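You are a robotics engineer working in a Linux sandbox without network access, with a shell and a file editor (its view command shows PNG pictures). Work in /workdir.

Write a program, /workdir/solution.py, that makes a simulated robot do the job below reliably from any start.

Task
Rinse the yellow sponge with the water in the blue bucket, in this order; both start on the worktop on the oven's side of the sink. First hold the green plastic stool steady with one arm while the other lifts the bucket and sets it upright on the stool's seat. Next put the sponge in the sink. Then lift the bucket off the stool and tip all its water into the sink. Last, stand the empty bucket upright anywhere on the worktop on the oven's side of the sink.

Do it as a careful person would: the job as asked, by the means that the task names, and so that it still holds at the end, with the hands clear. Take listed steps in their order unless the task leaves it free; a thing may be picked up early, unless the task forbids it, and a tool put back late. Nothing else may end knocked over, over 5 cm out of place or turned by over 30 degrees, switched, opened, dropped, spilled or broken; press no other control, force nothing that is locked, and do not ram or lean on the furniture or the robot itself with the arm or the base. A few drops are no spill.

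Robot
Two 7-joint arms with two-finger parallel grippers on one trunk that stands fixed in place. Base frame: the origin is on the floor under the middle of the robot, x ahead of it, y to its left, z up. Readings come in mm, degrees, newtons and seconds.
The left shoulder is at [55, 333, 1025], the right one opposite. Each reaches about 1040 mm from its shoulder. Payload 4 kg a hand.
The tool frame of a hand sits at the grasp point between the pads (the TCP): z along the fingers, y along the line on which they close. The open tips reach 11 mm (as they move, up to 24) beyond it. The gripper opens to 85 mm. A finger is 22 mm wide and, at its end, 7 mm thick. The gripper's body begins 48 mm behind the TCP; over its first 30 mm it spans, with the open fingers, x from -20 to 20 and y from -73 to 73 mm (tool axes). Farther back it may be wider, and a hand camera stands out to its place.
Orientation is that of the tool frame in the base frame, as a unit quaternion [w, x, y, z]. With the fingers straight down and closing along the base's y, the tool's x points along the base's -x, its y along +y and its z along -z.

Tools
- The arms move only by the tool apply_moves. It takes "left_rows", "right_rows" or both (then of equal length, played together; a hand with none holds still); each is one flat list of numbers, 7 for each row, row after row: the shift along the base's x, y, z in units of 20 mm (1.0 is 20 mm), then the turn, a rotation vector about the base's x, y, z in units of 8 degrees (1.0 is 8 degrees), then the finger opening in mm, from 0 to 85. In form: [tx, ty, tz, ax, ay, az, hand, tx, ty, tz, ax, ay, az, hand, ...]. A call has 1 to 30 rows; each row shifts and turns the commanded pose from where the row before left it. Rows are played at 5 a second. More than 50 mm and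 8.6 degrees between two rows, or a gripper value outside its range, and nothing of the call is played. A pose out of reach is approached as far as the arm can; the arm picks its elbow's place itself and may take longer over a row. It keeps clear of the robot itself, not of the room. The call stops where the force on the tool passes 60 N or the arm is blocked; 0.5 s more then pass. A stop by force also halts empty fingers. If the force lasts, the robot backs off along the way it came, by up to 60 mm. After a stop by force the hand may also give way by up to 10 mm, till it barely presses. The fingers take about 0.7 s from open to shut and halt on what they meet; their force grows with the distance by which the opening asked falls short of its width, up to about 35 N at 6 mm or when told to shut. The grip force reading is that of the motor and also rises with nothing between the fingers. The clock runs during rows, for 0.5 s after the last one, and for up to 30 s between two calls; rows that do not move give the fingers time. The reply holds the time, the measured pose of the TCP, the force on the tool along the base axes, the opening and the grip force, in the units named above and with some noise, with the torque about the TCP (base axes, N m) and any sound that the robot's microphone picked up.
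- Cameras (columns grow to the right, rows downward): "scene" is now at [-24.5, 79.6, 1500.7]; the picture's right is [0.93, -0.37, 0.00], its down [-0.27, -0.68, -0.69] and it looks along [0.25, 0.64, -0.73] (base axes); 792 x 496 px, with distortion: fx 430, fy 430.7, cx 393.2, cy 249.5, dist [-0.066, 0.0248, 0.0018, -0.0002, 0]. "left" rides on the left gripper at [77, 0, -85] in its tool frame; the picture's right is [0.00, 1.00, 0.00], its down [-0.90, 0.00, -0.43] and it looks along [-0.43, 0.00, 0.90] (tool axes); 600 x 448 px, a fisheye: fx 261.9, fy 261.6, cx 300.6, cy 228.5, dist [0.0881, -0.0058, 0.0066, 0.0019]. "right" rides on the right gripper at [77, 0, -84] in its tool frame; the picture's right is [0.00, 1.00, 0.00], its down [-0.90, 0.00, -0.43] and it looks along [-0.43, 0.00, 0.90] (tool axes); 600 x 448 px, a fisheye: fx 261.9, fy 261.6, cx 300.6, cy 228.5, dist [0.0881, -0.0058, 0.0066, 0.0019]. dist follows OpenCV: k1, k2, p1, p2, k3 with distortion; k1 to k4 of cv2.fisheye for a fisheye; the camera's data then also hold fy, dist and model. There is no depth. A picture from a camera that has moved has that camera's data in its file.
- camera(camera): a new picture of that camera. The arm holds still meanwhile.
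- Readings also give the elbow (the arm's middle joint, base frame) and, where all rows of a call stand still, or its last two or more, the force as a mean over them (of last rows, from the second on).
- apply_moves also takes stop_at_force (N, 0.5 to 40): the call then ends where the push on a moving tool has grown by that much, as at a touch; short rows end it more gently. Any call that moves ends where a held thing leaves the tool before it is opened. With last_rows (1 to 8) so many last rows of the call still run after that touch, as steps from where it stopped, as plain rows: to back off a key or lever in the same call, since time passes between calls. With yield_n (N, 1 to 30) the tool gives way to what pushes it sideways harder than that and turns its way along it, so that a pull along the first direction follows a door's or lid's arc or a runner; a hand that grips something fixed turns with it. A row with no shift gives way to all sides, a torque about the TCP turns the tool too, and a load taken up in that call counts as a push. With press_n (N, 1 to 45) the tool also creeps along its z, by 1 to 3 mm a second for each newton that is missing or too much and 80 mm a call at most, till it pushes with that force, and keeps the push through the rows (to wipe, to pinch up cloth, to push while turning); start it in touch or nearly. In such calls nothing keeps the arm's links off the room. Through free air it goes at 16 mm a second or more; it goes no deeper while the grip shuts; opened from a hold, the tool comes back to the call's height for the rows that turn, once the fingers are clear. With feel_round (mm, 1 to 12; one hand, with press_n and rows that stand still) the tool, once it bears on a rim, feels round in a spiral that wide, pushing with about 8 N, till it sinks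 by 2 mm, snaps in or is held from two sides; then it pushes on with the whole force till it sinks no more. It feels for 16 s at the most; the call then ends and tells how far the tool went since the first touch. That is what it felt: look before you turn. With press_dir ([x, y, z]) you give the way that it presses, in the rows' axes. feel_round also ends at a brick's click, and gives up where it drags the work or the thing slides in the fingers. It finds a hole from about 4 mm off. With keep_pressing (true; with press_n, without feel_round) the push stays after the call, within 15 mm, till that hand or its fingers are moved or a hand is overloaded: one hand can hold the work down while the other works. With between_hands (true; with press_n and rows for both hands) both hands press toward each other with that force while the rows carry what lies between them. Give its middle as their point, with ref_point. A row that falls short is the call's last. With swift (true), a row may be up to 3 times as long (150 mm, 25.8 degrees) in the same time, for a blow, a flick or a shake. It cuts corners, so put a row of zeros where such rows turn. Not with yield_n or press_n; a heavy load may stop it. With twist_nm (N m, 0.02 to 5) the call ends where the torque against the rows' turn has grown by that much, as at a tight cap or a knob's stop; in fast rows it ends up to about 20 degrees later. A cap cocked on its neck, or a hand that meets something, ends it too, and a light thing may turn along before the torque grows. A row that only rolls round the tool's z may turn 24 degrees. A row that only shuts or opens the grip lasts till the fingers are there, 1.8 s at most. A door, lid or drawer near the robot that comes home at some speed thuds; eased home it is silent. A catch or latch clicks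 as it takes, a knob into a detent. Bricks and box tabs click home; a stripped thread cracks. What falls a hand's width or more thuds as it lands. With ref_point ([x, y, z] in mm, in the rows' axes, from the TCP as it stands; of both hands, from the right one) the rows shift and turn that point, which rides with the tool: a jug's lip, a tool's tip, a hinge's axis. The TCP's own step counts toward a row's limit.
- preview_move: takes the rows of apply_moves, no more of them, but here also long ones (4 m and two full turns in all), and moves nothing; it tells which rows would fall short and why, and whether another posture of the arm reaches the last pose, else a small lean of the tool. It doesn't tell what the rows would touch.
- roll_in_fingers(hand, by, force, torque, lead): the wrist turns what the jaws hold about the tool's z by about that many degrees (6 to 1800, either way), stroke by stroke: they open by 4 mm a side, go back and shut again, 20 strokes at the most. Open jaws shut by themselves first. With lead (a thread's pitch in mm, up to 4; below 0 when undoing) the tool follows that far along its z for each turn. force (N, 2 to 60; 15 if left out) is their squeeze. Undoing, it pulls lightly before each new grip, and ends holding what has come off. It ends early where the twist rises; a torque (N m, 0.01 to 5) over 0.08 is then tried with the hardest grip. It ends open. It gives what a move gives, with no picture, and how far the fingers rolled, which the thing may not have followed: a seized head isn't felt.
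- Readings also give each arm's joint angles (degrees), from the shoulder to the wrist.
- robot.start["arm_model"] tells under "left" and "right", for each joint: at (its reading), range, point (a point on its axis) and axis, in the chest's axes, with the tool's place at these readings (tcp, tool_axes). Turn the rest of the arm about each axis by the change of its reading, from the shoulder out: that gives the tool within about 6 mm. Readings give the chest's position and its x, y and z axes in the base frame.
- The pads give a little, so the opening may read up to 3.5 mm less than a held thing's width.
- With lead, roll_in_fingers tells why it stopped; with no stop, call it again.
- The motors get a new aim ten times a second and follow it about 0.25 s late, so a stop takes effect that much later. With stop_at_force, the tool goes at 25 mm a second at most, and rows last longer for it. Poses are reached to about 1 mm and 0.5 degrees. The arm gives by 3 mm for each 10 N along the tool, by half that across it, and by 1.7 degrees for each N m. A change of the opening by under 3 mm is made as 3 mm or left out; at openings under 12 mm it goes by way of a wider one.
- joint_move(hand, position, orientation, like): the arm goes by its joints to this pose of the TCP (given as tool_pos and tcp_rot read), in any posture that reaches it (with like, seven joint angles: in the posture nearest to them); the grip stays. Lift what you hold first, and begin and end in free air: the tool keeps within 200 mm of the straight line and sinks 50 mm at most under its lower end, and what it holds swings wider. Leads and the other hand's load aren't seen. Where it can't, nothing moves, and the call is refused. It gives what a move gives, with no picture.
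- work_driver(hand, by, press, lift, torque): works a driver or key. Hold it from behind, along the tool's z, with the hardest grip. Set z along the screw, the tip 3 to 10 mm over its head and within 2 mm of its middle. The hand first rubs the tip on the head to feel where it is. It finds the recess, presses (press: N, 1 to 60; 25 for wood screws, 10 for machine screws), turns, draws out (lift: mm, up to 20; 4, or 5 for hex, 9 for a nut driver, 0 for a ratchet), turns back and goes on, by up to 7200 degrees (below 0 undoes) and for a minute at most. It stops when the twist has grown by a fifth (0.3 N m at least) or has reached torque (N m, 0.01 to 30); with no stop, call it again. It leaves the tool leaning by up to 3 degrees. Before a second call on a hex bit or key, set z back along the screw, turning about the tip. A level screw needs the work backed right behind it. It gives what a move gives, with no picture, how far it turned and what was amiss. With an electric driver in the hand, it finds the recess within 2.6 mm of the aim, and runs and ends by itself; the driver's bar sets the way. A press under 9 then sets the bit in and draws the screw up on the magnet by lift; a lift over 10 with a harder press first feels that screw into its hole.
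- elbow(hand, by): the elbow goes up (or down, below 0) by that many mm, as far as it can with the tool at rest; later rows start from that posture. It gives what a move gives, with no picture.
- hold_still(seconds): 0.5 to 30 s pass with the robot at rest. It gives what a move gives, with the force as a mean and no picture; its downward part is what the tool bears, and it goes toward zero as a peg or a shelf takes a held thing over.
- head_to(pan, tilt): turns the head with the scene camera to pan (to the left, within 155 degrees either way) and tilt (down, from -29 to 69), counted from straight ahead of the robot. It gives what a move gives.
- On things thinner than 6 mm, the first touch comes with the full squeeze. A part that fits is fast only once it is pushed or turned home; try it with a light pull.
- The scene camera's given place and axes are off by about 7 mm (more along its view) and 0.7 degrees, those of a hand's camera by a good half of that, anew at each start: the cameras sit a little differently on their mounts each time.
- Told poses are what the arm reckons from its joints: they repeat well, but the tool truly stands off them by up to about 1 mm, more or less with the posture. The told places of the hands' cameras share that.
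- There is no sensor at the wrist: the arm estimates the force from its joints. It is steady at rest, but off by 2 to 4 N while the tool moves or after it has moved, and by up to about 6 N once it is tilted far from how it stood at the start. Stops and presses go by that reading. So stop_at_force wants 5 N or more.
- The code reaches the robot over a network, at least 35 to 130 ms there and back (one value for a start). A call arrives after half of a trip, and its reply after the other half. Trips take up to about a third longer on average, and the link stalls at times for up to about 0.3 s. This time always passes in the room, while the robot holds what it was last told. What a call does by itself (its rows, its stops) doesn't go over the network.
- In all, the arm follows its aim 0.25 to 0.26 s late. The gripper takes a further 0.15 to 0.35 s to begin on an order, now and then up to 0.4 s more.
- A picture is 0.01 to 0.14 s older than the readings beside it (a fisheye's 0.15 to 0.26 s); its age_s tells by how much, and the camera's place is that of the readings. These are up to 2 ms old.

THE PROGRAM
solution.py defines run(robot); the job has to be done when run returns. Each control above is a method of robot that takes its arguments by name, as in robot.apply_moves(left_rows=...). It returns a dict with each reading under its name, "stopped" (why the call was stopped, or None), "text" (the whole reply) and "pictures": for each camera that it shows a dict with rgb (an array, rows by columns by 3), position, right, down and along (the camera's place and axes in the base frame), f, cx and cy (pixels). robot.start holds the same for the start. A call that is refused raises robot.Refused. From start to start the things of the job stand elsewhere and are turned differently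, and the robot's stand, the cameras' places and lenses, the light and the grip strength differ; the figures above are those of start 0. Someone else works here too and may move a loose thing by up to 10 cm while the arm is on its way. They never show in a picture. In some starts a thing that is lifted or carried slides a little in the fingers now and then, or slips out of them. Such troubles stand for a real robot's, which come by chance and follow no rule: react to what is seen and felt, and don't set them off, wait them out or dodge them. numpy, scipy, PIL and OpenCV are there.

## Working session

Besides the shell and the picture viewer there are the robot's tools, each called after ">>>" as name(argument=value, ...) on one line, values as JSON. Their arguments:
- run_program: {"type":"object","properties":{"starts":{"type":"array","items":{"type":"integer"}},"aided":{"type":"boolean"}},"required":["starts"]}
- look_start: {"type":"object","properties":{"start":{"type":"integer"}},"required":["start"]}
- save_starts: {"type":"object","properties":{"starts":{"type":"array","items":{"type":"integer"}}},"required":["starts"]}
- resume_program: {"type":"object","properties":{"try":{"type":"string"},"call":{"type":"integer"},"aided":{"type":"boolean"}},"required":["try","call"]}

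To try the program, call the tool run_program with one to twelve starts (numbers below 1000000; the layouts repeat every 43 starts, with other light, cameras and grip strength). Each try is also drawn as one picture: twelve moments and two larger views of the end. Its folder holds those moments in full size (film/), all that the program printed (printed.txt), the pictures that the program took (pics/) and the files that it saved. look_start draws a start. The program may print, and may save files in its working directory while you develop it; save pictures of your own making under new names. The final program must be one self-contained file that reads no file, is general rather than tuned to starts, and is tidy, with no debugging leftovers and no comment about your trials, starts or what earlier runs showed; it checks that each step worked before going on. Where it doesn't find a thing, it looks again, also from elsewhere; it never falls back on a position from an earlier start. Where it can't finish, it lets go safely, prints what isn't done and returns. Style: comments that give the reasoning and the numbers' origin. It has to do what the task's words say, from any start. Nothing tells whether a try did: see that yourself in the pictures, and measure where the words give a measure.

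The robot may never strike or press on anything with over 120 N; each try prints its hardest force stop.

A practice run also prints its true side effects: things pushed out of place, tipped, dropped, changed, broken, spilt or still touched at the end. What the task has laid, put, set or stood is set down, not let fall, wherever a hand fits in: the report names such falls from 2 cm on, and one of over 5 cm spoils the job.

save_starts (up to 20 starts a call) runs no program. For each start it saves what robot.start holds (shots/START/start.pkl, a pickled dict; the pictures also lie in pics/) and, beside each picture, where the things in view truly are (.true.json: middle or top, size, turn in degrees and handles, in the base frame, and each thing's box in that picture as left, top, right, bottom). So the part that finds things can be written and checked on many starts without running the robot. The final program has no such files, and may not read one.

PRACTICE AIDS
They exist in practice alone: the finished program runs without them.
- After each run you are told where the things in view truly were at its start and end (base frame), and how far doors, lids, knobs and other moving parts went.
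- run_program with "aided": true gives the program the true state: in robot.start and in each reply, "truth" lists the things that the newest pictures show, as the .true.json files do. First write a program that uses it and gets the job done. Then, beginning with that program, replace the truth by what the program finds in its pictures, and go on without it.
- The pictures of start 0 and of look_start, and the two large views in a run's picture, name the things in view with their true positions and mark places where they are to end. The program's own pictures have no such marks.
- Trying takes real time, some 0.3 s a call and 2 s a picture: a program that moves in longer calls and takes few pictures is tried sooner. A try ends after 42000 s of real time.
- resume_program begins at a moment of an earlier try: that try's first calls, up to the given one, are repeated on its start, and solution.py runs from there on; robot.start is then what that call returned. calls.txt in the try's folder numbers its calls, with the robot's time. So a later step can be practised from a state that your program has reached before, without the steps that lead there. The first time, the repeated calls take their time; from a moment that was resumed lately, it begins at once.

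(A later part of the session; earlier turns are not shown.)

```bash
cd /workdir && cat src/60_sight.py src/65_eyes.py
```

```text
# ----------------------------------------------------------------------------
# Seeing.
# ----------------------------------------------------------------------------
def colour_cast(rgb):
    """The colour of grey things in a picture. Walls, floor, worktop and arms are grey and fill most of it."""
    logs = np.log(rgb[::4, ::4].reshape(-1, 3) + 1.0)
    logs = logs[(logs.min(1) > np.log(50)) & (logs.max(1) < np.log(245))]
    tints = logs - logs.mean(1, keepdims=True)
    cast = np.median(tints, 0)
    for _ in range(3):
        gaps = length(tints - cast)
        cast = tints[gaps <= np.percentile(gaps, 40)].mean(0)
    return np.exp(cast)


class View:
    """A picture with its camera's geometry, its colours freed of the cast."""

    def __init__(self, picture, cast, robot_spheres):
        self.position = np.array(picture["position"], float)
        self.axes = np.array([picture["right"], picture["down"], picture["along"]], float)
        self.focal = np.array([picture["f"], picture["fy"]], float)
        self.centre = np.array([picture["cx"], picture["cy"]], float)
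        self.size = np.array(picture["rgb"].shape[1::-1])
        # Both lenses as a table from the angle off the axis to the radius in the picture; the
        # head camera's tangential distortion, about a pixel, is left out.
        k, self.on_hand = picture["dist"], picture["model"] == "fisheye"
        if self.on_hand:
            self.angles = t = np.linspace(0, 75 * DEG, 300)
            self.radii = t * (1 + k[0] * t ** 2 + k[1] * t ** 4 + k[2] * t ** 6 + k[3] * t ** 8)
        else:
            self.angles = np.linspace(0, 52 * DEG, 300)
            t = np.tan(self.angles)
            self.radii = t * (1 + k[0] * t ** 2 + k[1] * t ** 4 + k[4] * t ** 6)
        # The 6 added keeps the grain of dark pixels from passing for colour.
        smooth = cv2.GaussianBlur(np.float32(picture["rgb"] / cast), (0, 0), 0.8)
        red, green, blue = np.moveaxis(np.log(smooth + 6), -1, 0)
        self.light = (red + green + blue) / 3
        self.blueness, self.greenness = blue - (red + green) / 2, green - red
        self.usable = ~self._covered(robot_spheres)

    def _covered(self, spheres):
        """The pixels that show the robot itself, or the black corners of a fisheye."""
        rays = self.rays(np.moveaxis(np.mgrid[1:self.size[1]:4, 1:self.size[0]:4][::-1], 0, -1))
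        to_centres = spheres[:, :3] - self.position
        ratio = (spheres[:, 3] + 6) / length(to_centres)
        apart = ratio < 0.9     # leaves out the spheres round the camera itself
        covered = (rays @ unit(to_centres[apart]).T > np.sqrt(1 - ratio[apart] ** 2)).any(-1)
        covered |= rays @ self.axes[2] < np.cos(64 * DEG)
        return cv2.resize(np.uint8(covered), tuple(self.size), interpolation=cv2.INTER_NEAREST) > 0

    def project(self, points):
        """Pixels of points; those outside the lens's field land far off the picture."""
        c = (points - self.position) @ self.axes.T
        off_axis = np.arctan2(length(c[..., :2]), c[..., 2])
        radius = np.interp(off_axis, self.angles, self.radii, right=20)
        return unit(c[..., :2]) * radius[..., None] * self.focal + self.centre

    def rays(self, pixels):
        xy = (pixels - self.centre) / self.focal
        off_axis = np.interp(length(xy), self.radii, self.angles)[..., None]
        return np.concatenate([unit(xy) * np.sin(off_axis), np.cos(off_axis)], -1) @ self.axes

    def sample(self, image, points):
        """The image's values at points of the room; NaN where they are hidden or out of the picture."""
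        pixels = self.project(points)
        where = [pixels[..., 1], pixels[..., 0]]
        shown = ndimage.map_coordinates(self.usable, where, order=0)
        return np.where(shown, ndimage.map_coordinates(image, where, order=1), np.nan)

    def on_plane(self, pixels, z):
        rays = self.rays(pixels)
        return self.position + rays * ((z - self.position[2]) / np.minimum(rays[..., 2:], -1e-3))

    def blue(self):
        """The bucket reads 0.3 to 1.2 here, everything grey about 0."""
        return self.blueness - 0.28

    def leafy(self, least):
        """Green or yellow: the stool reads 0.2 to 0.5, the sponge 0.35 and more, the beige doors 0."""
        return 2.5 * self.greenness - self.blueness - 4 * np.maximum(self.blueness, 0) - least


# --- Fitting a shape to the outline of a patch of colour -------------------------
class Shape:
    """A thing as upright, tapered blocks.

    Rows of (bottom, top, half length, half width and corner radius at the bottom, flare per mm up,
    rounding of the edges).
    """

    def __init__(self, *rows):
        self.low, self.high, self.half_x, self.half_y, self.corner, self.flare, self.rounding = np.float32(rows).T
        self.height, self.size = float(self.high.max()), float(self.half_x.max())
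        self.box = (2 * self.size, 2 * float(self.half_y.max()), self.height)

    def gaps(self, origins, rays, reach):
        """The signed distance from each block to its own point on each ray. All in the thing's frame."""
        x, y, z = (origins[..., k, None] + reach * rays[..., k, None] for k in range(3))
        x, y = np.abs(x) - self.half_x + self.corner, np.abs(y) - self.half_y + self.corner
        out = np.hypot(np.maximum(x, 0), np.maximum(y, 0)) + np.minimum(np.maximum(x, y), 0)
        out += self.rounding - self.corner - self.flare * (z - self.low)
        up = np.maximum(self.low - z, z - self.high) + self.rounding
        return np.hypot(np.maximum(out, 0), np.maximum(up, 0)) + np.minimum(np.maximum(out, up), 0) - self.rounding

    def closest(self, origins, rays, halvings=8):
        """How far along the rays they come closest to each block, or are deepest in it; by bisection."""
        origins, rays = np.float32(origins), np.float32(rays)
        step = np.hypot(1.5 * self.size, self.height / 2).item()
        reach = np.sum((np.float32(self.height / 2 * UP) - origins) * rays, -1, keepdims=True)
        for _ in range(halvings):
            step /= 2
            reach = np.maximum(reach + step * np.sign(self.gaps(origins, rays, reach - 1)
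                                                      - self.gaps(origins, rays, reach + 1)), 1)
        return reach


BUCKET_SHAPE = Shape((0, 255, 100, 100, 100, 0.125, 6), (248, BUCKET_HEIGHT, 141, 141, 141, 0, 2))
STOOL_SHAPE = Shape((0, 418, 178, 178, 14, -0.092, 3), (412, SEAT_Z, 146, 146, 20, 0, 10))
SPONGE_SHAPES = [Shape((0, height, long / 2, wide / 2, 9, 0, 2)) for long, wide, height in SPONGE_SIZES]


class Outline:
    """Rays through the edge of some patches in a picture, each with a second ray a pixel further out."""

    def __init__(self, view, patches, most=700):
        inside = np.uint8(patches)
        field = cv2.GaussianBlur(np.float32(inside), (0, 0), 2)
        rows, columns = np.nonzero(inside > cv2.erode(inside, cv2.getStructuringElement(cv2.MORPH_CROSS, (3, 3))))
        pixels = np.c_[columns, rows].astype(float)
        outward = -unit(np.stack([g[rows, columns] for g in np.gradient(field)[::-1]], -1))
        # An edge against the picture's border or the black gripper is no edge of the thing.
        beyond = np.round(pixels + 4 * outward).astype(int)
        real = ((beyond >= 0) & (beyond < view.size)).all(1)
        real[real] = view.light[beyond[real, 1], beyond[real, 0]] > np.log(26)
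        self.view, self.stride = view, int(real.sum()) // most + 1
        self.rays = view.rays(np.stack([pixels, pixels + outward])[:, real][:, ::self.stride])

    def misses(self, shape, base, axes, every=1, reach=None):
        """For stacks of poses: by how much the rays miss the shape, whether their edge faces as
        its own would, and how far away that is."""
        origins = np.float32(apply(inverse(axes), self.view.position - base)[..., None, :])
        on, outside = (np.float32(rays[::every] @ axes) for rays in self.rays)
        if reach is None:
            reach = shape.closest(origins, on, 8 if every == 1 else 6)
        miss = shape.gaps(origins, on, reach).min(-1)
        slope = (shape.gaps(origins, outside, reach).min(-1) - miss) * self.view.focal[0] / reach[..., 0]
        return miss, slope > 0.3, reach


Fit = namedtuple("Fit", "place seen stray firmness view shape")


def fit_outline(outline, shape, z, guesses, turnable, expected):
    """The place (x, y, heading) at which the shape, standing at height z, has the outline's edge as its own.

    Edges where something hides the thing lie inside it and drop out as outliers; those outside
    keep some pull. The fit tells how much edge it saw (mm), which share strayed outside, and how
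    much edge fixes its worst-known direction.
    """
    def misses(x, **options):
        return outline.misses(shape, vec(x[..., 0], x[..., 1], z), rot_z(x[..., 2]), **options)

    spread, scores = 0.25 * shape.size, []
    for part in np.array_split(guesses, len(guesses) // 100 + 1):
        miss, facing, _ = misses(part, every=len(outline.rays[0]) // 120 + 1)
        scores.append((np.maximum(1 - (miss / spread) ** 2, 0) * facing - 0.5 * (miss > spread)).sum(1))
    # Where the outline leaves a choice, the thing most likely has not moved.
    scores = np.concatenate(scores) - (0.03 * length(guesses[:, :2] - expected.origin[:2]) if expected else 0)
    free = 3 if turnable else 2
    steps = np.diag([1, 1, 1 / shape.size])[:free]      # each moves the edge by about a millimetre
    fits = []
    for x in guesses[np.argsort(-scores)[:3]]:
        for slack in np.geomspace(spread, 2.5 + 0.015 * shape.size, 12):
            miss, facing, reach = misses(x)
            change = (misses(x + steps, reach=reach)[0] - miss).T
            pixel = np.maximum(reach[:, 0], 50) / outline.view.focal[0]
            error = miss / (slack + 1.5 * pixel)
            weight = facing * np.where(error > 0, 1 / (1 + error ** 2), np.maximum(1 - error ** 2, 0) ** 2)
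            pull = weight * (np.median(pixel) / pixel) ** 2     # near edges suffer least from the camera's errors
            x = x - np.linalg.solve(change.T @ (pull[:, None] * change) + 0.03 * np.eye(free),
                                    change.T @ (pull * miss)) @ steps
        edge = weight * (error < 1) * pixel * outline.stride
        fits.append(Fit(Place(*x), edge.sum(), np.mean((error > 2) & (miss < shape.size)),
                        np.linalg.eigvalsh(change.T @ (edge[:, None] * change))[0], outline.view, shape))
    return max(fits, key=lambda fit: fit.seen * (1 - fit.stray))


def find_standing(view, kind, shape, z, allowed, expected=None):
    """Fit a shape of a kind of thing, standing at height z, to the patches of its colour; None if nothing fits.

    It is sought where allowed(points) holds, and within 120 mm of the expected place.
    """
    mask = cv2.morphologyEx(np.uint8(kind.colour(view) > 0), cv2.MORPH_OPEN, np.ones((3, 3), np.uint8))
    _, labels, stats, middles = cv2.connectedComponentsWithStats(mask)
    points, pixels = view.on_plane(middles, z + 0.8 * shape.height), stats[:, cv2.CC_STAT_AREA]
    areas = pixels * (length(points - view.position) / view.focal[0]) ** 2
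    sizeable = (areas > 0.03 * shape.size ** 2) & (pixels > 25) & (np.arange(len(pixels)) > 0)
    good, guesses = sizeable & allowed(points), [np.empty((0, 3))]
    if good.any():
        x, y, _ = points[np.argmax(areas * good)]
        around = np.linspace(-1.3, 1.3, 11) * shape.size
        guesses.append(lattice(x + around, y + around, np.arange(0, kind.period + 0.01, 17 * DEG)))
    if expected:
        origin, rays = expected.to_local(view.position) - z * UP, view.rays(middles) @ expected.axes
        good |= sizeable & (shape.gaps(origin, rays, shape.closest(origin, rays)).min(-1) < 120)
        around = np.linspace(-0.8, 0.8, 9) * shape.size
        guesses.append(lattice(expected.origin[0] + around, expected.origin[1] + around, [expected.yaw]))
    outline = Outline(view, ndimage.binary_fill_holes(good[labels])) if good.any() else None
    if outline is None or len(outline.rays[0]) < 20:
        return None
    fit = fit_outline(outline, shape, z, np.concatenate(guesses), kind.period > 0, expected)
    return fit if allowed(fit.place.origin[None])[0] else None


def within(place, low, high):
    """A test for points in a rectangle of a Place's frame."""
    return lambda points: np.all((place.to_local(points)[:, :2] > low) & (place.to_local(points)[:, :2] < high), 1)


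# How to know each thing. shapes: the ways it may lie, the usual one first. period: the turn after which
# it looks the same. sure_edge: the mm of its outline that make a sighting sure, enough to take in a
# corner or a good part of the rim.
Kind = namedtuple("Kind", "shapes colour period sure_edge")
KINDS = {"bucket": Kind([BUCKET_SHAPE], View.blue, 0, 200),
         "stool": Kind([STOOL_SHAPE], lambda view: view.leafy(0.11), np.pi / 2, 450),
         "sponge": Kind(SPONGE_SHAPES, lambda view: view.leafy(0.22), np.pi, 150)}


def sure_fit(view, kind, z, allowed, expected):
    """The fit of a thing that the view shows beyond doubt, or None. An unusual lie has to fit much better."""
    fits = [find_standing(view, kind, shape, z, allowed, expected) for shape in kind.shapes]
    fits = [fit for fit in fits if fit and fit.stray < 0.15
            and fit.seen > kind.sure_edge and fit.firmness > 0.08 * kind.sure_edge]
    return max(fits, key=lambda fit: fit.seen * (1.3 if fit.shape is kind.shapes[0] else 1), default=None)


# --- Which way the bucket is turned ----------------------------------------------
HEADINGS = np.arange(72) * 5 * DEG


def spout_evidence(view, base):
    """For each heading of the bail: how well the rim's outline fits a spout on the opposite side.

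    The spout stands out by 11 mm and fades within 25 degrees either way; the lugs may show at right angles.
    """
    rays = Outline(view, ndimage.binary_fill_holes(view.blue() > 0), most=4000).rays[0]
    offsets = view.position + rays * (base[2] + BUCKET_HEIGHT - view.position[2]) / rays[:, 2:] - base
    bulge = length(offsets[:, :2]) - RIM_RADIUS
    # Only where the rim itself is the outline, not the wall under it or something in front.
    wall, rim = BUCKET_SHAPE.gaps(view.position - base, rays, BUCKET_SHAPE.closest(view.position - base, rays)).T
    on_rim = (bulge > -8) & (bulge < 22) & (rim < wall)
    bins = np.round(np.arctan2(offsets[on_rim, 1], offsets[on_rim, 0]) / HEADINGS[1]).astype(int) % len(HEADINGS)
    seen = np.unique(bins)
    if len(seen) < 20:
        return np.zeros(len(HEADINGS))
    bulge, angle = np.array([np.median(bulge[on_rim][bins == k]) for k in seen]), HEADINGS[seen]
    from_bail = np.abs(wrap(angle - HEADINGS[:, None])) / DEG
    rest = bulge - np.interp(from_bail, [155, 180], [0, 11])
    # What is left is the camera's error: the rim a little larger, off centre or oval.
    smooth = np.stack([angle * 0 + 1, np.cos(angle), np.sin(angle), 0.3 * np.cos(2 * angle), 0.3 * np.sin(2 * angle)], 1)
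    weight = np.ones_like(rest)
    for _ in range(5):
        normal = np.einsum("hb,bi,bj->hij", weight, smooth, smooth) + 0.3 * np.eye(5)
        error = rest - np.linalg.solve(normal, ((weight * rest) @ smooth)[..., None])[..., 0] @ smooth.T
        weight = 1 / (1 + (error / 3) ** 2)
    return np.where((np.abs(from_bail - 90) < 12) & (error > 0), 1, weight).sum(1)


def likeliest_heading(evidence):
    """The heading with the most evidence, and its lead over any more than 35 degrees from it."""
    evidence = ndimage.gaussian_filter1d(evidence, 1, mode="wrap")
    best = HEADINGS[evidence.argmax()]
    return best, evidence.max() - evidence[np.abs(wrap(HEADINGS - best)) > 35 * DEG].max()


# --- The kitchen -----------------------------------------------------------------
def edge_points(*edges):
    """For edges in the worktop's plane (start, end, way to the lighter side): a point and that way every 20 mm."""
    rows = []
    for start, end, lighter in edges:
        points = np.linspace(start, end, int(length(np.subtract(end, start)) / 20) + 1)
        rows.append(np.stack([vec(*points.T, WORKTOP_Z), np.broadcast_to([*lighter, 0], (len(points), 3))], 1))
    return np.concatenate(rows)


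# The worktop is lighter than the sink's steel flange, and that is lighter than the bowl.
SINK_EDGES = edge_points(
    ((-250, -225), (250, -225), (0, -1)), ((-274, -200), (-274, 260), (-1, 0)), ((274, -200), (274, 260), (1, 0)),
    ((-190, -187), (190, -187), (0, -1)), ((-230, -150), (-230, 150), (-1, 0)), ((230, -150), (230, 150), (1, 0)),
    ((-190, 179), (190, 179), (0, 1)))
# It is also lighter than the wall, the gap to the oven and the doors under its front edge.
KITCHEN_EDGES = np.concatenate([SINK_EDGES, edge_points(
    ((-660, 298), (-290, 298), (0, -1)), ((-963, -300), (-963, 20), (1, 0)), ((-940, -319), (900, -319), (0, 1)))])


def grey_light(view):
    """The picture's lightness without the blue bucket, whose outline would pass for an edge."""
    return np.where(cv2.dilate(view.blue(), np.ones((7, 7), np.uint8)) > 0, np.nan, view.light)


def mean_of_seen(layers):
    """The mean over pictures, leaving out those that do not show a point; 0 if none does."""
    return np.nansum(layers, 0) / np.maximum(np.isfinite(layers).sum(0), 1)


def refine_kitchen(views, kitchen):
    """The kitchen's place where its edges are sharpest, their contrast there, and that of the sink's alone."""
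    lights = [grey_light(view) for view in views]

    def contrasts(x, reach):
        place = Place(x[0], x[1], x[2] / 500)
        offsets = reach * np.array([[0.5, 1], [-0.5, -1]])[..., None, None]
        sides = place.to_base(KITCHEN_EDGES[:, 0] + offsets * KITCHEN_EDGES[:, 1])
        steps = [np.subtract(*view.sample(light, sides)) for view, light in zip(views, lights)]
        return mean_of_seen(np.tanh(np.array(steps) / 0.25)).mean(0)      # clipped, so that no one edge rules

    x = np.r_[kitchen.origin[:2], kitchen.yaw * 500]
    for reach in (18, 7):
        x = minimize(lambda x: -contrasts(x, reach).mean(), x, method="Nelder-Mead", options={
            "initial_simplex": x + np.r_[np.zeros((1, 3)), np.eye(3) * reach], "xatol": 0.5, "fatol": 1}).x
    found = contrasts(x, 12)
    return Place(x[0], x[1], x[2] / 500), found.mean(), found[:len(SINK_EDGES)].mean()


def find_kitchen(views):
    """Slide the kitchen's edges over a floor plan of the pictures at worktop height, at every heading."""
    cell, half = 10, 190
    plan = vec(*np.meshgrid(*[np.arange(-half, half + 1) * cell] * 2), WORKTOP_Z)
    layers = [view.sample(cv2.GaussianBlur(grey_light(view), (0, 0), 1.2), plan) for view in views]
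    slopes = mean_of_seen(np.tanh(np.array([np.gradient(layer)[::-1] for layer in layers]) / 0.08))
    slopes = np.float32([cv2.GaussianBlur(slope, (0, 0), 1.2) for slope in slopes])
    # The robot stands before the worktop, with the sink within its reach.
    robot = lattice(np.arange(-1100, 700, 15), np.arange(-1050, -440, 15))
    points, lighter = np.moveaxis(KITCHEN_EDGES[::2, :, :2], 1, 0)
    candidates = []
    for yaw in np.arange(0, 360, 3) * DEG:
        axes = rot_z(yaw)[:2, :2]
        origins = -robot @ axes.T
        cells = np.round((origins[:, None] + points @ axes.T) / cell).astype(int)
        columns, rows = np.moveaxis(np.clip(cells + half, 0, 2 * half), -1, 0)
        score = (slopes[:, rows, columns] * (lighter @ axes.T).T[:, None]).sum((0, 2))
        candidates.append((score.max(), Place(*origins[score.argmax()], yaw)))
    best = sorted(candidates, key=lambda c: -c[0])[:4]
    return max((refine_kitchen(views, place) for _, place in best), key=lambda found: found[1])


# --- Keeping track of the things -------------------------------------------------
class Eyes:
    """Takes pictures and writes what they show into the scene."""

    def __init__(self, body):
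        self.body, self.scene = body, body.scene
        pictures = body.robot.start["pictures"]
        self.casts = {camera: colour_cast(picture["rgb"]) for camera, picture in pictures.items()}
        self.shapes = {name: kind.shapes[0] for name, kind in KINDS.items()}
        self.views = [self._view(camera, picture) for camera, picture in pictures.items()]

    def _view(self, camera, picture):
        return View(picture, self.casts[camera], self.scene.robot_spheres())

    def take(self, camera):
        self.body.call("hold_still", seconds=0.5)       # a picture is up to 0.26 s older than its place
        return self._view(camera, self.body.call("camera", camera=camera)["pictures"][camera])

    def survey(self):
        """Find the kitchen, turning the head further round if need be, and what else those pictures show."""
        pan = self.body.readings["head pan, tilt"][0]
        for further in (50, -50, 100, -100, None):
            kitchen, contrast, sink_contrast = find_kitchen(self.views)
            if contrast > 0.27 and sink_contrast > 0.15:        # the true place gives 0.3 and 0.2 or more
                break
            if further is None:
                raise Hitch("the sink was not found")
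            self.body.call("head_to", pan=float(np.clip(pan + further, -150, 150)), tilt=42)
            self.views.append(self.take("scene"))
        self.scene.kitchen = kitchen
        for name in ("bucket", "stool"):
            self.sight(name, self.views) or self.scan(name)

    def sharpen_kitchen(self, view):
        """The hands' cameras are nearer and better placed than the head's, so they have the last word."""
        self.views.append(view)
        kitchen, _, sink_contrast = refine_kitchen([v for v in self.views if v.on_hand], self.scene.kitchen)
        if sink_contrast > 0.2 and kitchen.gap(self.scene.kitchen) < 40:
            self.scene.kitchen = kitchen

    def grounds(self, name):
        """Where a thing can stand, as (height, test for places, points to look at); its last known ground first."""
        kitchen, stool = self.scene.kitchen, self.scene.stool
        if name == "stool":
            return [(0.0, lambda points: (length(points[:, :2]) < 1200) & (kitchen.to_local(points)[:, 1] < -300),
                     kitchen.to_base([[-300, -560, 0], [150, -560, 0], [-750, -650, 0]]))]
        grounds = [(WORKTOP_Z, within(kitchen, (-900, -350), (-230, 320)), kitchen.to_base([[-480, 30, 0]]))]
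        if name == "sponge":
            grounds.append((SINK_FLOOR_Z, within(kitchen, -SINK_HALF, SINK_HALF), [kitchen.origin]))
        elif stool:
            grounds.append((SEAT_Z, within(stool, -2 * SEAT_HALF, 2 * SEAT_HALF), [stool.origin]))
        return sorted(grounds, key=lambda ground: ground[0] != self.scene.height(name))

    def targets(self, name):
        """Points at the height of the thing's top: where it was last seen, then where else it may be."""
        top, known = self.shapes[name].height, getattr(self.scene, name)
        others = [point + (z + top) * UP for z, _, points in self.grounds(name) for point in points]
        return ([known.origin + (self.scene.height(name) + top) * UP] if known else []) + others

    def sight(self, name, views):
        """Note a thing's place from the nearest view that surely shows it; tells whether there was one."""
        kind, known = KINDS[name], getattr(self.scene, name)
        for z, allowed, _ in self.grounds(name):
            fits = [fit for view in views if (fit := sure_fit(view, kind, z, allowed, known))]
            if fits:
                fit = min(fits, key=lambda fit: length(fit.view.position - fit.place.origin - z * UP))
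                self.scene.put(name, like_turned(fit.place, known, kind.period), z)
                self.shapes[name] = fit.shape
                self.scene.sponge_size = self.shapes["sponge"].box
                return True
        return False

    def scan(self, name):
        """Look for a thing with the head."""
        for target in self.targets(name):
            self.body.face(target)
            if self.sight(name, [self.take("scene")]):
                return True
        return False

    def look_closely(self, name, target, arms, earlier=()):
        """A picture of the target from above by one of these arms, from another side than the earlier ones."""
        for arm in arms:
            for q in viewpoints(self.scene, arm, name, target)[:6]:
                p, R = arm.pose(q)
                if all(length(p + R @ CAMERA_PLACE - view.position) > 120 for view in earlier) \
                        and self.body.travel_empty(arm, q):
                    return self.take(arm.name)
        return None

    def measure(self, name):
        """Find a thing and measure its place from close by; of the bucket, also the way its bail lies."""
        views, misses, evidence = [], 0, np.zeros(len(HEADINGS))
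        if getattr(self.scene, name) is None:
            self.scan(name)
        while misses < 4 and len(views) < 7:
            targets = self.targets(name)
            target = targets[max(misses - 1, 0) % len(targets)]
            view = self.look_closely(name, target, nearest_arms(target), views)
            views += [view] if view else []
            if not (view and self.sight(name, [view])):
                misses += 1
                self.scan(name)
                continue
            found = self.targets(name)[0]
            if length(found - target) > 130:        # it lay at the picture's edge, where the errors are larger
                continue
            if self.scene.height(name) == WORKTOP_Z:
                self.sharpen_kitchen(view)
                # Where it stands, and 40 mm round it, nothing else does.
                edge = self.scene.kitchen.to_local(found)[0] - min(self.shapes[name].size, BASE_RADIUS) - 40
                self.scene.bare_from = min(self.scene.bare_from, edge)
            if name != "bucket":
                return
            evidence += spout_evidence(view, found - BUCKET_HEIGHT * UP)
            heading, lead = likeliest_heading(evidence)
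            self.scene.bucket = Place(*found[:2], heading)
            if lead > 2.5 or len(views) >= 3:       # a spout in plain view leads by 3 to 6
                return
        raise Hitch(f"the {name} was not found")

    def recheck(self, name, view):
        """The thing's place in a view taken just before the hand takes hold, or None.

        That close only a part of it shows, which is enough to tell whether it has moved.
        """
        kind, known = KINDS[name], getattr(self.scene, name)
        z, allowed, _ = self.grounds(name)[0]
        fit = find_standing(view, kind, self.shapes[name], z, allowed, known)
        if fit is None or fit.seen < 0.4 * kind.sure_edge or fit.stray > 0.3:
            return None
        return like_turned(fit.place, known, kind.period)

    def sponge_share(self, arm):
        """How much of the hand's picture the sponge fills."""
        return np.mean(KINDS["sponge"].colour(self.take(arm.name)) > 0)


def like_turned(place, known, period):
    """Of the headings in which a thing looks the same, take that nearest to the known one."""
    if known is None:
        return place
    return Place(*place.origin[:2], known.yaw + (wrap(place.yaw - known.yaw, period) if period else 0))
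```

```bash
cd /workdir && ls runs | tail -8; cat runs/020_start29/log.txt | cut -c1-260; cat dev.py; cat t2.py
```

```text
017_start7
018_start7
019_start13
020_start28
020_start29
020_start30
020_start42
020_start8
   #0 sight bucket hand True [732, -729] y0 910.0 [h265 seen 614 stray 0.00 firm 69] [h265 seen 45 stray 0.00 firm 0]
   #0 sight stool hand True [469, -177] y50 0.0 [h450 seen 652 stray 0.00 firm 53] [h450 seen 905 stray 0.00 firm 142] [h450 seen 788 stray 0.00 firm 150]
   kitchen [122, -894] 180.7 None
   bucket [732, -729] y0 stool [469, -177] y50
   #3 sight bucket hand True [748, -724] y0 err [7, 1] -176 910.0 [h265 seen 756 stray 0.00 firm 244]
   kitchen [122, -901] 181.1 ('err', [-6, -8])
   heading 180 lead 4.8
  12.9 #3 measured bucket [748, -724] y180 err [7, 1] 3 | b [741, -725, 1042] y-183 t0 st [480, -177] 141 sp [528, -849, 926]
   #8 sight stool hand True [476, -171] y50 err [-4, 6] 0 0.0 [h450 seen 856 stray 0.00 firm 101]
  24.4 #8 measured stool [476, -171] y50 err [-4, 6] 0 | b [741, -725, 1042] y-183 t0 st [480, -177] 141 sp [528, -849, 926]
   PLAN hold 3s ('left', 'leg', 33, 'ease 32', 'right sc 21 rooms [40, 40] scores [40, 39] grip 11')
   #13 recheck stool [486, -126] y45 err [6, 51] -5 [h450 seen 409 stray 0.03 firm 34]
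Hitch: the stool does not show where it was.
  41.4 #13 == let_go | b [741, -725, 1042] y-183 t0 st [480, -177] 141 sp [528, -849, 926]
   #17 sight bucket hand True [746, -727] y180 err [5, -2] 3 910.0 [h265 seen 735 stray 0.05 firm 166]
   kitchen [122, -901] 181.0 ('err', [-6, -8])
   heading 180 lead 5.8
  50.6 #17 measured bucket [746, -727] y180 err [5, -2] 3 | b [741, -725, 1042] y-183 t0 st [480, -177] 141 sp [528, -849, 926]
   #21 sight stool hand True [472, -178] y50 err [-8, -1] 0 0.0 [h450 seen 942 stray 0.00 firm 123]
  61.5 #21 measured stool [472, -178] y50 err [-8, -1] 0 | b [741, -725, 1042] y-183 t0 st [480, -177] 141 sp [528, -849, 926]
   PLAN hold 3s ('left', 'leg', 31, 'ease 30', 'right sc 21 rooms [40, 40] scores [40, 39] grip 11')
   #24 recheck stool [484, -124] y49 err [4, 53] -1 [h450 seen 439 stray 0.00 firm 40]
  88.3 #25  reach 2 14 free off [0, 0, -1] F [-2.2, 0.7, -0.7] w 85.3 q [23, 122, -16, 76, 8, -60, -158] | b [741, -725, 1042] y-183 t0 st [480, -177] 141 sp [528, -849, 926]
  91.1 #26  grip 0 F [-1.8, 0.7, -0.9] w 52.1 q [24, 122, -16, 77, 5, -61, -156] | b [741, -725, 1042] y-183 t0 st [475, -183] 140 sp [528, -849, 926]
  91.1 #26 == hold_stool | b [741, -725, 1042] y-183 t0 st [475, -183] 140 sp [528, -849, 926]
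   #32 recheck bucket [747, -726] y180 err [6, -1] 3 [h265 seen 500 stray 0.00 firm 89]
 105.9 #33  reach 0  free off [0, -2, 0] F [-1.0, 0.2, 0.3] w 60.5 q [-8, 48, 12, 22, 17, 64, -23] | b [741, -725, 1042] y-183 t0 st [474, -183] 140 sp [528, -849, 926]
 109.9 #34  reach 1 14 free off [0, 1, 0] F [-0.3, 0.4, 1.0] w 60.5 q [-6, 42, 16, 48, 21, 43, -31] | b [741, -725, 1042] y-183 t0 st [474, -183] 140 sp [528, -849, 926]
 111.8 #35  grip 0 F [-3.5, 2.4, 4.4] w 13.2 q [-6, 43, 15, 46, 20, 46, -30] | b [744, -722, 1042] y-182 t0 st [474, -183] 140 sp [528, -849, 926]
 113.8 #36  reach 2  free off [0, -2, -3] F [-1.1, 0.8, -4.7] w 13.5 q [-20, 35, 5, 53, 8, 38, -24] | b [720, -761, 1062] y-181 t13 st [474, -183] 140 sp [528, -849, 926]
 116.4 #37  reach 3  free off [2, 1, 0] F [-1.1, 0.7, -4.4] w 13.5 q [-41, 32, -10, 53, -9, 39, -11] | b [696, -793, 1075] y-178 t27 st [474, -183] 140 sp [528, -849, 926]
 117.8 #38  reach 4  free off [3, 0, -7] F [-0.6, 0.8, -12.8] w 10.5 q [-39, 34, -9, 42, -8, 48, -14] | b [737, -770, 1108] y-173 t42 st [474, -183] 140 sp [528, -849, 926]
 118.9 #39  weight 11.4 F [-3.2, 0.0, -11.4] w 10.5 q [-39, 34, -8, 41, -8, 50, -14] | b [733, -772, 1107] y-173 t42 st [474, -183] 140 sp [528, -849, 926]
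 118.9 #39 == lift_bucket | b [733, -772, 1107] y-173 t42 st [474, -183] 140 sp [528, -849, 926]
 122.7 #41  follow STRAYED want [2, 74, -10, 45, -24, 108, 115] F [-0.5, 1.7, -9.8] w 10.8 q [-15, 51, 8, 33, -44, 62, 17] | b [880, -438, 950] y-133 t43 st [474, -183] 140 sp [528, -849, 926]
      #42 joint_move STOPPED stopped (right hand): the arm was blocked; the commanded pose is now the measured one []
Hitch: the right arm was stopped on its way.
      #43 hold_still STOPPED stopped (right hand): the arm was blocked; the commanded pose is now the measured one []
 126.2 #43  weight 10.4 F [2.3, -1.0, -10.4] w 11.9 q [-12, 86, 2, 36, -53, 67, 47] | b [756, -278, 498] y-107 t50 st [455, -181] 136 sp [528, -849, 926]
      #44 joint_move STOPPED stopped (right hand): the arm was blocked; the commanded pose is now the measured one []
Letting go is not safe: the right arm was stopped on its way.
Not done: set the bucket on the held stool; put the sponge in the sink; tip the water into the sink and stand the bucket on the worktop; leave the stool where it stood.
import glob,pickle,time,json
for f in sorted(glob.glob('/workdir/src/*.py')): exec(compile(open(f).read(),f,'exec'))
from geo import truth
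np.set_printoptions(precision=0,suppress=True,linewidth=170)
def true_places(s):
    T=truth(s); s%=43
    if 'sink bowl inside' in T: k=T['sink bowl inside']; K=Place(*k['top'][:2],k['yaw']*DEG)
    else: K={7:Place(772,793,0),28:Place(893,-372,-np.pi/2)}[s]
    st=T['plastic stool']; b=T['bucket']
    return K,Place(*st['centre'][:2],st['yaw']*DEG),Place(*b['centre'][:2],(b['yaw']-90)*DEG)
FAM={s:'B' for s in (1,5,8,13,15,21,27,31,37)}|{s:'C' for s in (2,4,28,30,41)}|{29:'E'}|{s:'D' for s in (9,10,16,18,20,23,24,35,38,42)}
fam=lambda s:FAM.get(s%43,'A')
def true_sponge(s):
    t=truth(s).get('sponge')
    if not t: return None
    c=np.array(t['corners'])[:,:2]; e=[c[1]-c[0],c[2]-c[1]]; e=max(e,key=lambda v:v@v)
    return Place(*t['centre'][:2],np.arctan2(e[1],e[0]))
def start_of(s): return pickle.load(open(f'/workdir/shots/{s}/start.pkl','rb'))
def true_scene(s):
    sc=Scene({},{}); sc.kitchen,sc.stool,sc.bucket=true_places(s); sc.sponge=true_sponge(s); d=start_of(s)
    for h in ARMS: sc.q[h]=np.radians(d[h+'_joint angles']); sc.opening[h]=85
    return sc
def why(m,q):
    c,r=m.spheres(q); p,R=m.arm.pose(q)
    out={'joint':(round(float(joint_room(q)*m.MM_PER_RADIAN)),int(np.minimum(q-Q_LOW,Q_HIGH-q).argmin())+1),'reach':(round(3*(735-float(length(p-HAND*R[:,2]-m.arm.shoulder)))),0)}
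    for n,s in m.solids.items():
        g=s.distance(c)-r
        if n in m.near: g[HAND_PART]+=m.near[n]; g[FINGER_PART]=np.inf
        out[n]=(round(float(g.min())),int(g.argmin()))
    return 'room %d '%m.room(q)+' '.join('%s:%d@%d'%(k,*v) for k,v in sorted(out.items(),key=lambda kv:kv[1][0])[:3])
def load_pic(f):
    p=json.load(open(f[:-4]+'.json')); p['rgb']=cv2.imread(f)[:,:,::-1].copy(); return p
def run_view(f,spheres=None):
    p=load_pic(f); first=load_pic(f[:f.rindex('/')]+'/000'+f[f.rindex('_'):])
    return View(p,colour_cast(first['rgb']),np.array([[0,0,-5000.,1]]) if spheres is None else spheres)
def overlay(f,v,shape,base,B,col=(0,255,255),im=None):
    im=cv2.imread(f) if im is None else im
    px=np.moveaxis(np.mgrid[:v.size[1],:v.size[0]][::-1],0,-1).astype(float)
    o,r=apply(inverse(B),v.position-base),v.rays(px)@B; m=np.uint8(shape.gaps(o,r,shape.closest(o,r)).min(-1)<0)
    im[(m>0)&(cv2.erode(m,np.ones((3,3),np.uint8))==0)]=col; return im
from dev import *
import sys
def hs(H):
    if not H: return 'NO HOLD'
    h=H[0]; a,b=h.chain.strokes
    return '%s %s sc %d ease %d room %d grip %d rooms %d %d sc %d %d'%(h.arm.name,'press' if h.pressing else 'leg',h.score,h.ease,h.stroke.room,RIM_GRIPS.index(h.chain.grip),a.room,b.room,a.score,b.score)
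for s in map(int,sys.argv[1:]):
    sc=true_scene(s); sc.bare_from=min(-610,sc.kitchen.to_local(sc.bucket.origin)[0]-140); t=time.time(); H=stool_holds(sc); print(s,fam(s),hs(H),'%.0fs'%(time.time()-t),flush=True)
    for k in range(2):
        if H and H[0].ease>0: break
        d=next(easing_draws(sc),None)
        if d:
            m=d.stroke.p[3]-d.stroke.p[2]; home=sc.stool; sc.stool=Place(*(home.origin+m)[:2],home.yaw); H=stool_holds(sc); B=stool_draws(sc,home)
            print('   shift',m[:2],d.arm.name,round(d.score),B and round(B[0].score),hs(H),'%.0fs'%(time.time()-t),flush=True)
        elif not H:
            c,r=next(bucket_relays(sc)); a,b=(c.grip.standing(k.p[1],k.R[1]) for k in c.strokes); sc.bucket=Place(*b.origin[:2],sc.bucket.yaw+b.yaw-a.yaw); H=stool_holds(sc)
            print('   relay',sc.kitchen.to_local(b.origin)[:2],round(c.score),hs(H),'%.0fs'%(time.time()-t),flush=True)
        else: break
    if not H: continue
    c=H[0].chain; a,b=c.strokes; g=c.grip; t=time.time()
    P=g.standing(b.p[1],b.R[1]); P=Place(*P.origin[:2],sc.bucket.yaw+P.yaw-g.standing(a.p[1],a.R[1]).yaw)
    sc.bucket,sc.bucket_z=P,SEAT_Z; aim=sc.kitchen.origin
    for c,r in routed(sc,pour_chains(replace(sc,sponge=None)),alone=True):
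        aim=stream_point(c.grip,c.strokes[1]); print('   pour',c.arm.name,'%d grip %d'%(c.score,RIM_GRIPS.index(c.grip)),[round(k.room) for k in c.strokes],[round(k.score) for k in c.strokes],'%.0fs'%(time.time()-t),sc.kitchen.to_local(aim)[:2],end=' | '); break
    else: print('   NO POUR',end=' | ')
    if sc.sponge:
        sc.bare_from=min(sc.bare_from,sc.kitchen.to_local(sc.sponge.origin)[0]-87)
        t=time.time()
        for k in range(3):
            C=sponge_chains(sc,aim)
            if C: c=C[0]; print(c.arm.name,'sponge %d'%c.score,[round(k.room) for k in c.strokes],'miss %d'%length((c.strokes[1].p[-1]-aim)[:2]),end=' ')
            if C and C[0].score>5: break
            D=sponge_drags(sc)
            if not D: print('NO DRAG'); break
            d=D[0].stroke; m=d.p[2]-d.p[1]; print('DRAG',D[0].arm.name,round(d.room),round(d.score),m[:2],end=' '); sc.sponge=Place(*(sc.sponge.origin+m)[:2],sc.sponge.yaw)
        print('%.0fs'%(time.time()-t),end='')
    print(flush=True)
```

```bash
cd /workdir && grep -h -B1 -A1 "STRAYED" runs/020_*/log.txt | cut -c1-260; cat xbase.py; cat ed.py; head -c 1500 runs/020_start28/calls.txt
```

```text
   PLAN pour 14s right sc -1 rooms [4, 37, 40] scores [2, 25, 34] grip 6
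 343.4 #124  follow STRAYED want [-134, -56, -149, 106, -17, 71, -164] F [-1.9, 1.3, 0.8] w 60.4 q [-129, -58, -141, 106, -22, 74, -158] | b [314, -355, 582] y-117 t0 st [314, -357] -129 sp [895, -422, 756]
 344.2 #125  follow STRAYED want [-134, -56, -149, 106, -17, 71, -164] F [-3.1, 1.6, 0.4] w 60.4 q [-129, -58, -141, 106, -22, 74, -158] | b [314, -355, 582] y-117 t0 st [314, -357] -129 sp [895, -422, 756]
 345.0 #126  follow STRAYED want [-134, -56, -149, 106, -17, 71, -164] F [-3.1, 1.7, 0.4] w 60.4 q [-129, -58, -141, 106, -22, 74, -158] | b [314, -355, 582] y-117 t0 st [314, -357] -129 sp [895, -422, 756]
Hitch: no route leads to the bucket.
--
 118.9 #39 == lift_bucket | b [733, -772, 1107] y-173 t42 st [474, -183] 140 sp [528, -849, 926]
 122.7 #41  follow STRAYED want [2, 74, -10, 45, -24, 108, 115] F [-0.5, 1.7, -9.8] w 10.8 q [-15, 51, 8, 33, -44, 62, 17] | b [880, -438, 950] y-133 t43 st [474, -183] 140 sp [528, -849, 926]
      #42 joint_move STOPPED stopped (right hand): the arm was blocked; the commanded pose is now the measured one []
--
      REFUSED joint_move it found no way there; nothing moved
 167.5 #67  follow STRAYED want [-16, 47, 1, 81, -63, -29, 48] F [-2.4, -2.6, 2.2] w 30.4 q [-29, 41, -22, 61, 64, -36, -41] | b [487, -58, 582] y-79 t0 st [490, -61] -41 sp [801, 691, 926]
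   #72 recheck sponge [808, 681] y127 err [7, -10] [h32 seen 152 stray 0.00 firm 7]
--
   PLAN hold 15s ('right', 'press', 40, 'ease 28', 'left sc 22 rooms [40, 40] scores [40, 29] grip 5')
  69.1 #12  follow STRAYED want [0, -110, -166, 100, -104, 58, 39] F [-2.5, -4.2, -2.7] w 85.2 q [84, -26, -56, 80, 100, 88, -48] | b [528, 772, 1042] y-9 t0 st [34, 665] -102 sp [765, 857, 926]
   #16 recheck stool [-11, 648] y-23 err [-45, -17] -11 [h450 seen 400 stray 0.03 firm 13]
--
  82.1 #16 == let_go | b [528, 772, 1042] y-9 t0 st [34, 665] -102 sp [765, 857, 926]
  90.0 #19  follow STRAYED want [-54, 24, -31, 31, -159, -99, 162] F [-4.0, -2.9, -1.6] w 85.2 q [6, -39, -105, 75, -65, 9, 36] | b [528, 772, 1042] y-9 t0 st [34, 665] -102 sp [765, 857, 926]
   #24 sight bucket hand True [523, 777] y350 err [-5, 5] 0 910.0 [h265 seen 771 stray 0.00 firm 216]
--
   PLAN hold 15s ('right', 'press', 40, 'ease 28', 'left sc 21 rooms [40, 40] scores [39, 29] grip 7')
 158.8 #35  follow STRAYED want [-1, -110, -167, 100, -103, 56, 39] F [-2.9, -3.6, -2.1] w 85.2 q [49, -22, -65, 70, -76, -48, 97] | b [528, 772, 1042] y-9 t0 st [34, 665] -102 sp [765, 857, 926]
   #41 recheck stool [30, 658] y-10 err [-4, -7] 1 [h450 seen 963 stray 0.11 firm 24]
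--
      REFUSED joint_move it found no way there; nothing moved
 563.9 #192  follow STRAYED want [-114, -35, -137, 104, 70, 93, -35] F [1.5, -1.0, -0.9] w 9.6 q [-106, -41, -122, 104, 64, 83, -30] | b [452, 490, 1128] y-108 t108 st [-118, 569] -113 sp [463, 359, 756]
 565.1 #193  weight 0.7 F [0.9, -1.2, -0.7] w 9.6 q [-106, -41, -122, 104, 64, 83, -30] | b [452, 490, 1128] y-108 t108 st [-118, 569] -113 sp [463, 359, 756]
--
      REFUSED joint_move it found no way there; nothing moved
 650.8 #226  follow STRAYED want [-7, -106, -165, 63, -62, 61, -4] F [-0.3, -2.6, -2.4] w 85.2 q [-23, -65, -9, 69, -18, 22, -39] | b [378, 708, 1042] y19 t0 st [-118, 569] -113 sp [463, 359, 756]
   #233 recheck stool [-122, 564] y-21 err [-4, -5] 1 [h450 seen 933 stray 0.13 firm 19]

def xsetup(robot, K, stool, bucket, bz=SEAT_Z):
    body = Body(robot); body.call("hold_still", seconds=0.5)
    sc = body.scene; sc.kitchen, sc.stool, sc.bucket, sc.bucket_z = K, stool, bucket, bz
    for a in ARMS.values(): sc.opening[a.name] = 85 if body.width(a) > 80 else body.width(a)
    return body, sc
def sponge_now(body, cam=None):
    if cam: body.call("camera", camera=cam)
    t = _T["sponge"]; c = np.array(t["corners"]); e = max([c[1] - c[0], c[2] - c[1]], key=lambda v: v[:2] @ v[:2])
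    return Place(*t["centre"][:2], np.arctan2(e[1], e[0]))
def slog(body, arm, tag):
    body.call("hold_still", seconds=0.5); r = body.readings; t = _T["sponge"]
    print(tag, "tcp", _fmt(body.pose(arm)[0]), "F", r[arm.name + "_ft_force"], "w", r[arm.name + "_width"], "g", r[arm.name + "_grasp_force"], "sp", t["centre"], "yaw %d" % (wrap(sponge_now(body).yaw, np.pi) / DEG), "top", t["top_z"], _fmt(t["corners"]))
def goto(body, arm, p, R, **kw):
    m = Mover(body.scene, arm, body.scene.opening[arm.name], near={"counter": 22, "kitchen": 10})
    S = find_strokes(lambda x: (np.broadcast_to(p, (len(x), 1, 3)), np.broadcast_to(R, (len(x), 1, 3, 3)), 0.0), 0, [m])
    S = sorted(S, key=lambda s: 0.01 * sweep(s.q[0], body.scene.q[arm.name]) - s.score)
    print("goto room", S[0].room); assert body.travel(m, S[0].q[0])
def stool_now():
    t = _T["plastic stool"]; return Place(*t["centre"][:2], t["yaw"] * DEG)
def tlog(body, arm, tag):
    body.call("hold_still", seconds=0.5); r = body.readings; t = _T["plastic stool"]
    print(tag, "tcp", _fmt(body.pose(arm)[0]), "F", r[arm.name + "_ft_force"], "T", r[arm.name + "_torque"], "w", r[arm.name + "_width"], "st", _fmt(t["centre"]), t["yaw"], t["tilt"])
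def sub(f,a,b):
    f='/workdir/src/'+f if not f.startswith('/') else f
    s=open(f).read(); assert s.count(a)==1,(f,a,s.count(a)); open(f,'w').write(s.replace(a,b))
def span(f,a,b,new):
    f='/workdir/src/'+f; s=open(f).read(); i=s.index(a); j=s.index(b,i) if b else len(s); open(f,'w').write(s[:i]+new+s[j:])
1 12.4 s joint_move
2 13.4 s hold_still
3 13.5 s camera
4 17.4 s joint_move
5 20.2 s joint_move
6 21.2 s hold_still
7 21.3 s camera
8 33.4 s head_to
9 34.4 s hold_still
10 34.5 s camera
11 41.7 s joint_move
12 43.9 s joint_move
13 45.4 s joint_move
14 48.7 s joint_move
15 49.8 s hold_still
16 49.8 s camera
17 53.0 s joint_move
18 54.7 s apply_moves
19 56.5 s joint_move
20 57.5 s hold_still
21 57.6 s camera
22 58.6 s apply_moves
23 62.6 s apply_moves
24 64.7 s apply_moves
25 66.5 s apply_moves
26 68.3 s apply_moves
27 69.8 s apply_moves
28 71.0 s hold_still
29 72.9 s joint_move
30 74.1 s hold_still
31 76.8 s apply_moves
32 81.5 s apply_moves
33 86.3 s apply_moves
34 87.7 s apply_moves
35 88.8 s apply_moves
36 90.7 s apply_moves
37 92.5 s apply_moves
38 94.2 s apply_moves
39 96.4 s joint_move
40 97.4 s hold_still
41 97.5 s camera
42 128.5 s joint_move
43 130.3 s joint_move
44 133.0 s joint_move
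45 134.1 s joint_move
46 135.8 s joint_move
47 136.8 s hold_still
48 136.9 s camera
49 142.0 s apply_moves
50 145.1 s apply_moves
51 147.1 s apply_moves
52 150.4 s joint_move
53 152.5 s joint_move
54 153.6 s hold_still
55 153.6 s camera
56 154.5 s apply_moves
57 158.5 s apply_moves
58 160.5 s apply_moves
59 162.3 s apply_moves
60 164.0 s apply_moves
61 165.4 s apply_moves
62 166.6 s hold_still
63 169.3 s joint_move
64 171.3 s joint_move
65 173.6 s joint_move
66 175.9 s joint_move
67 178.2 s joint_move
68 179.4 s hold_still
69 182.0 s apply_moves
70 186.7 s apply_moves
71 188.7 s apply_mo
```

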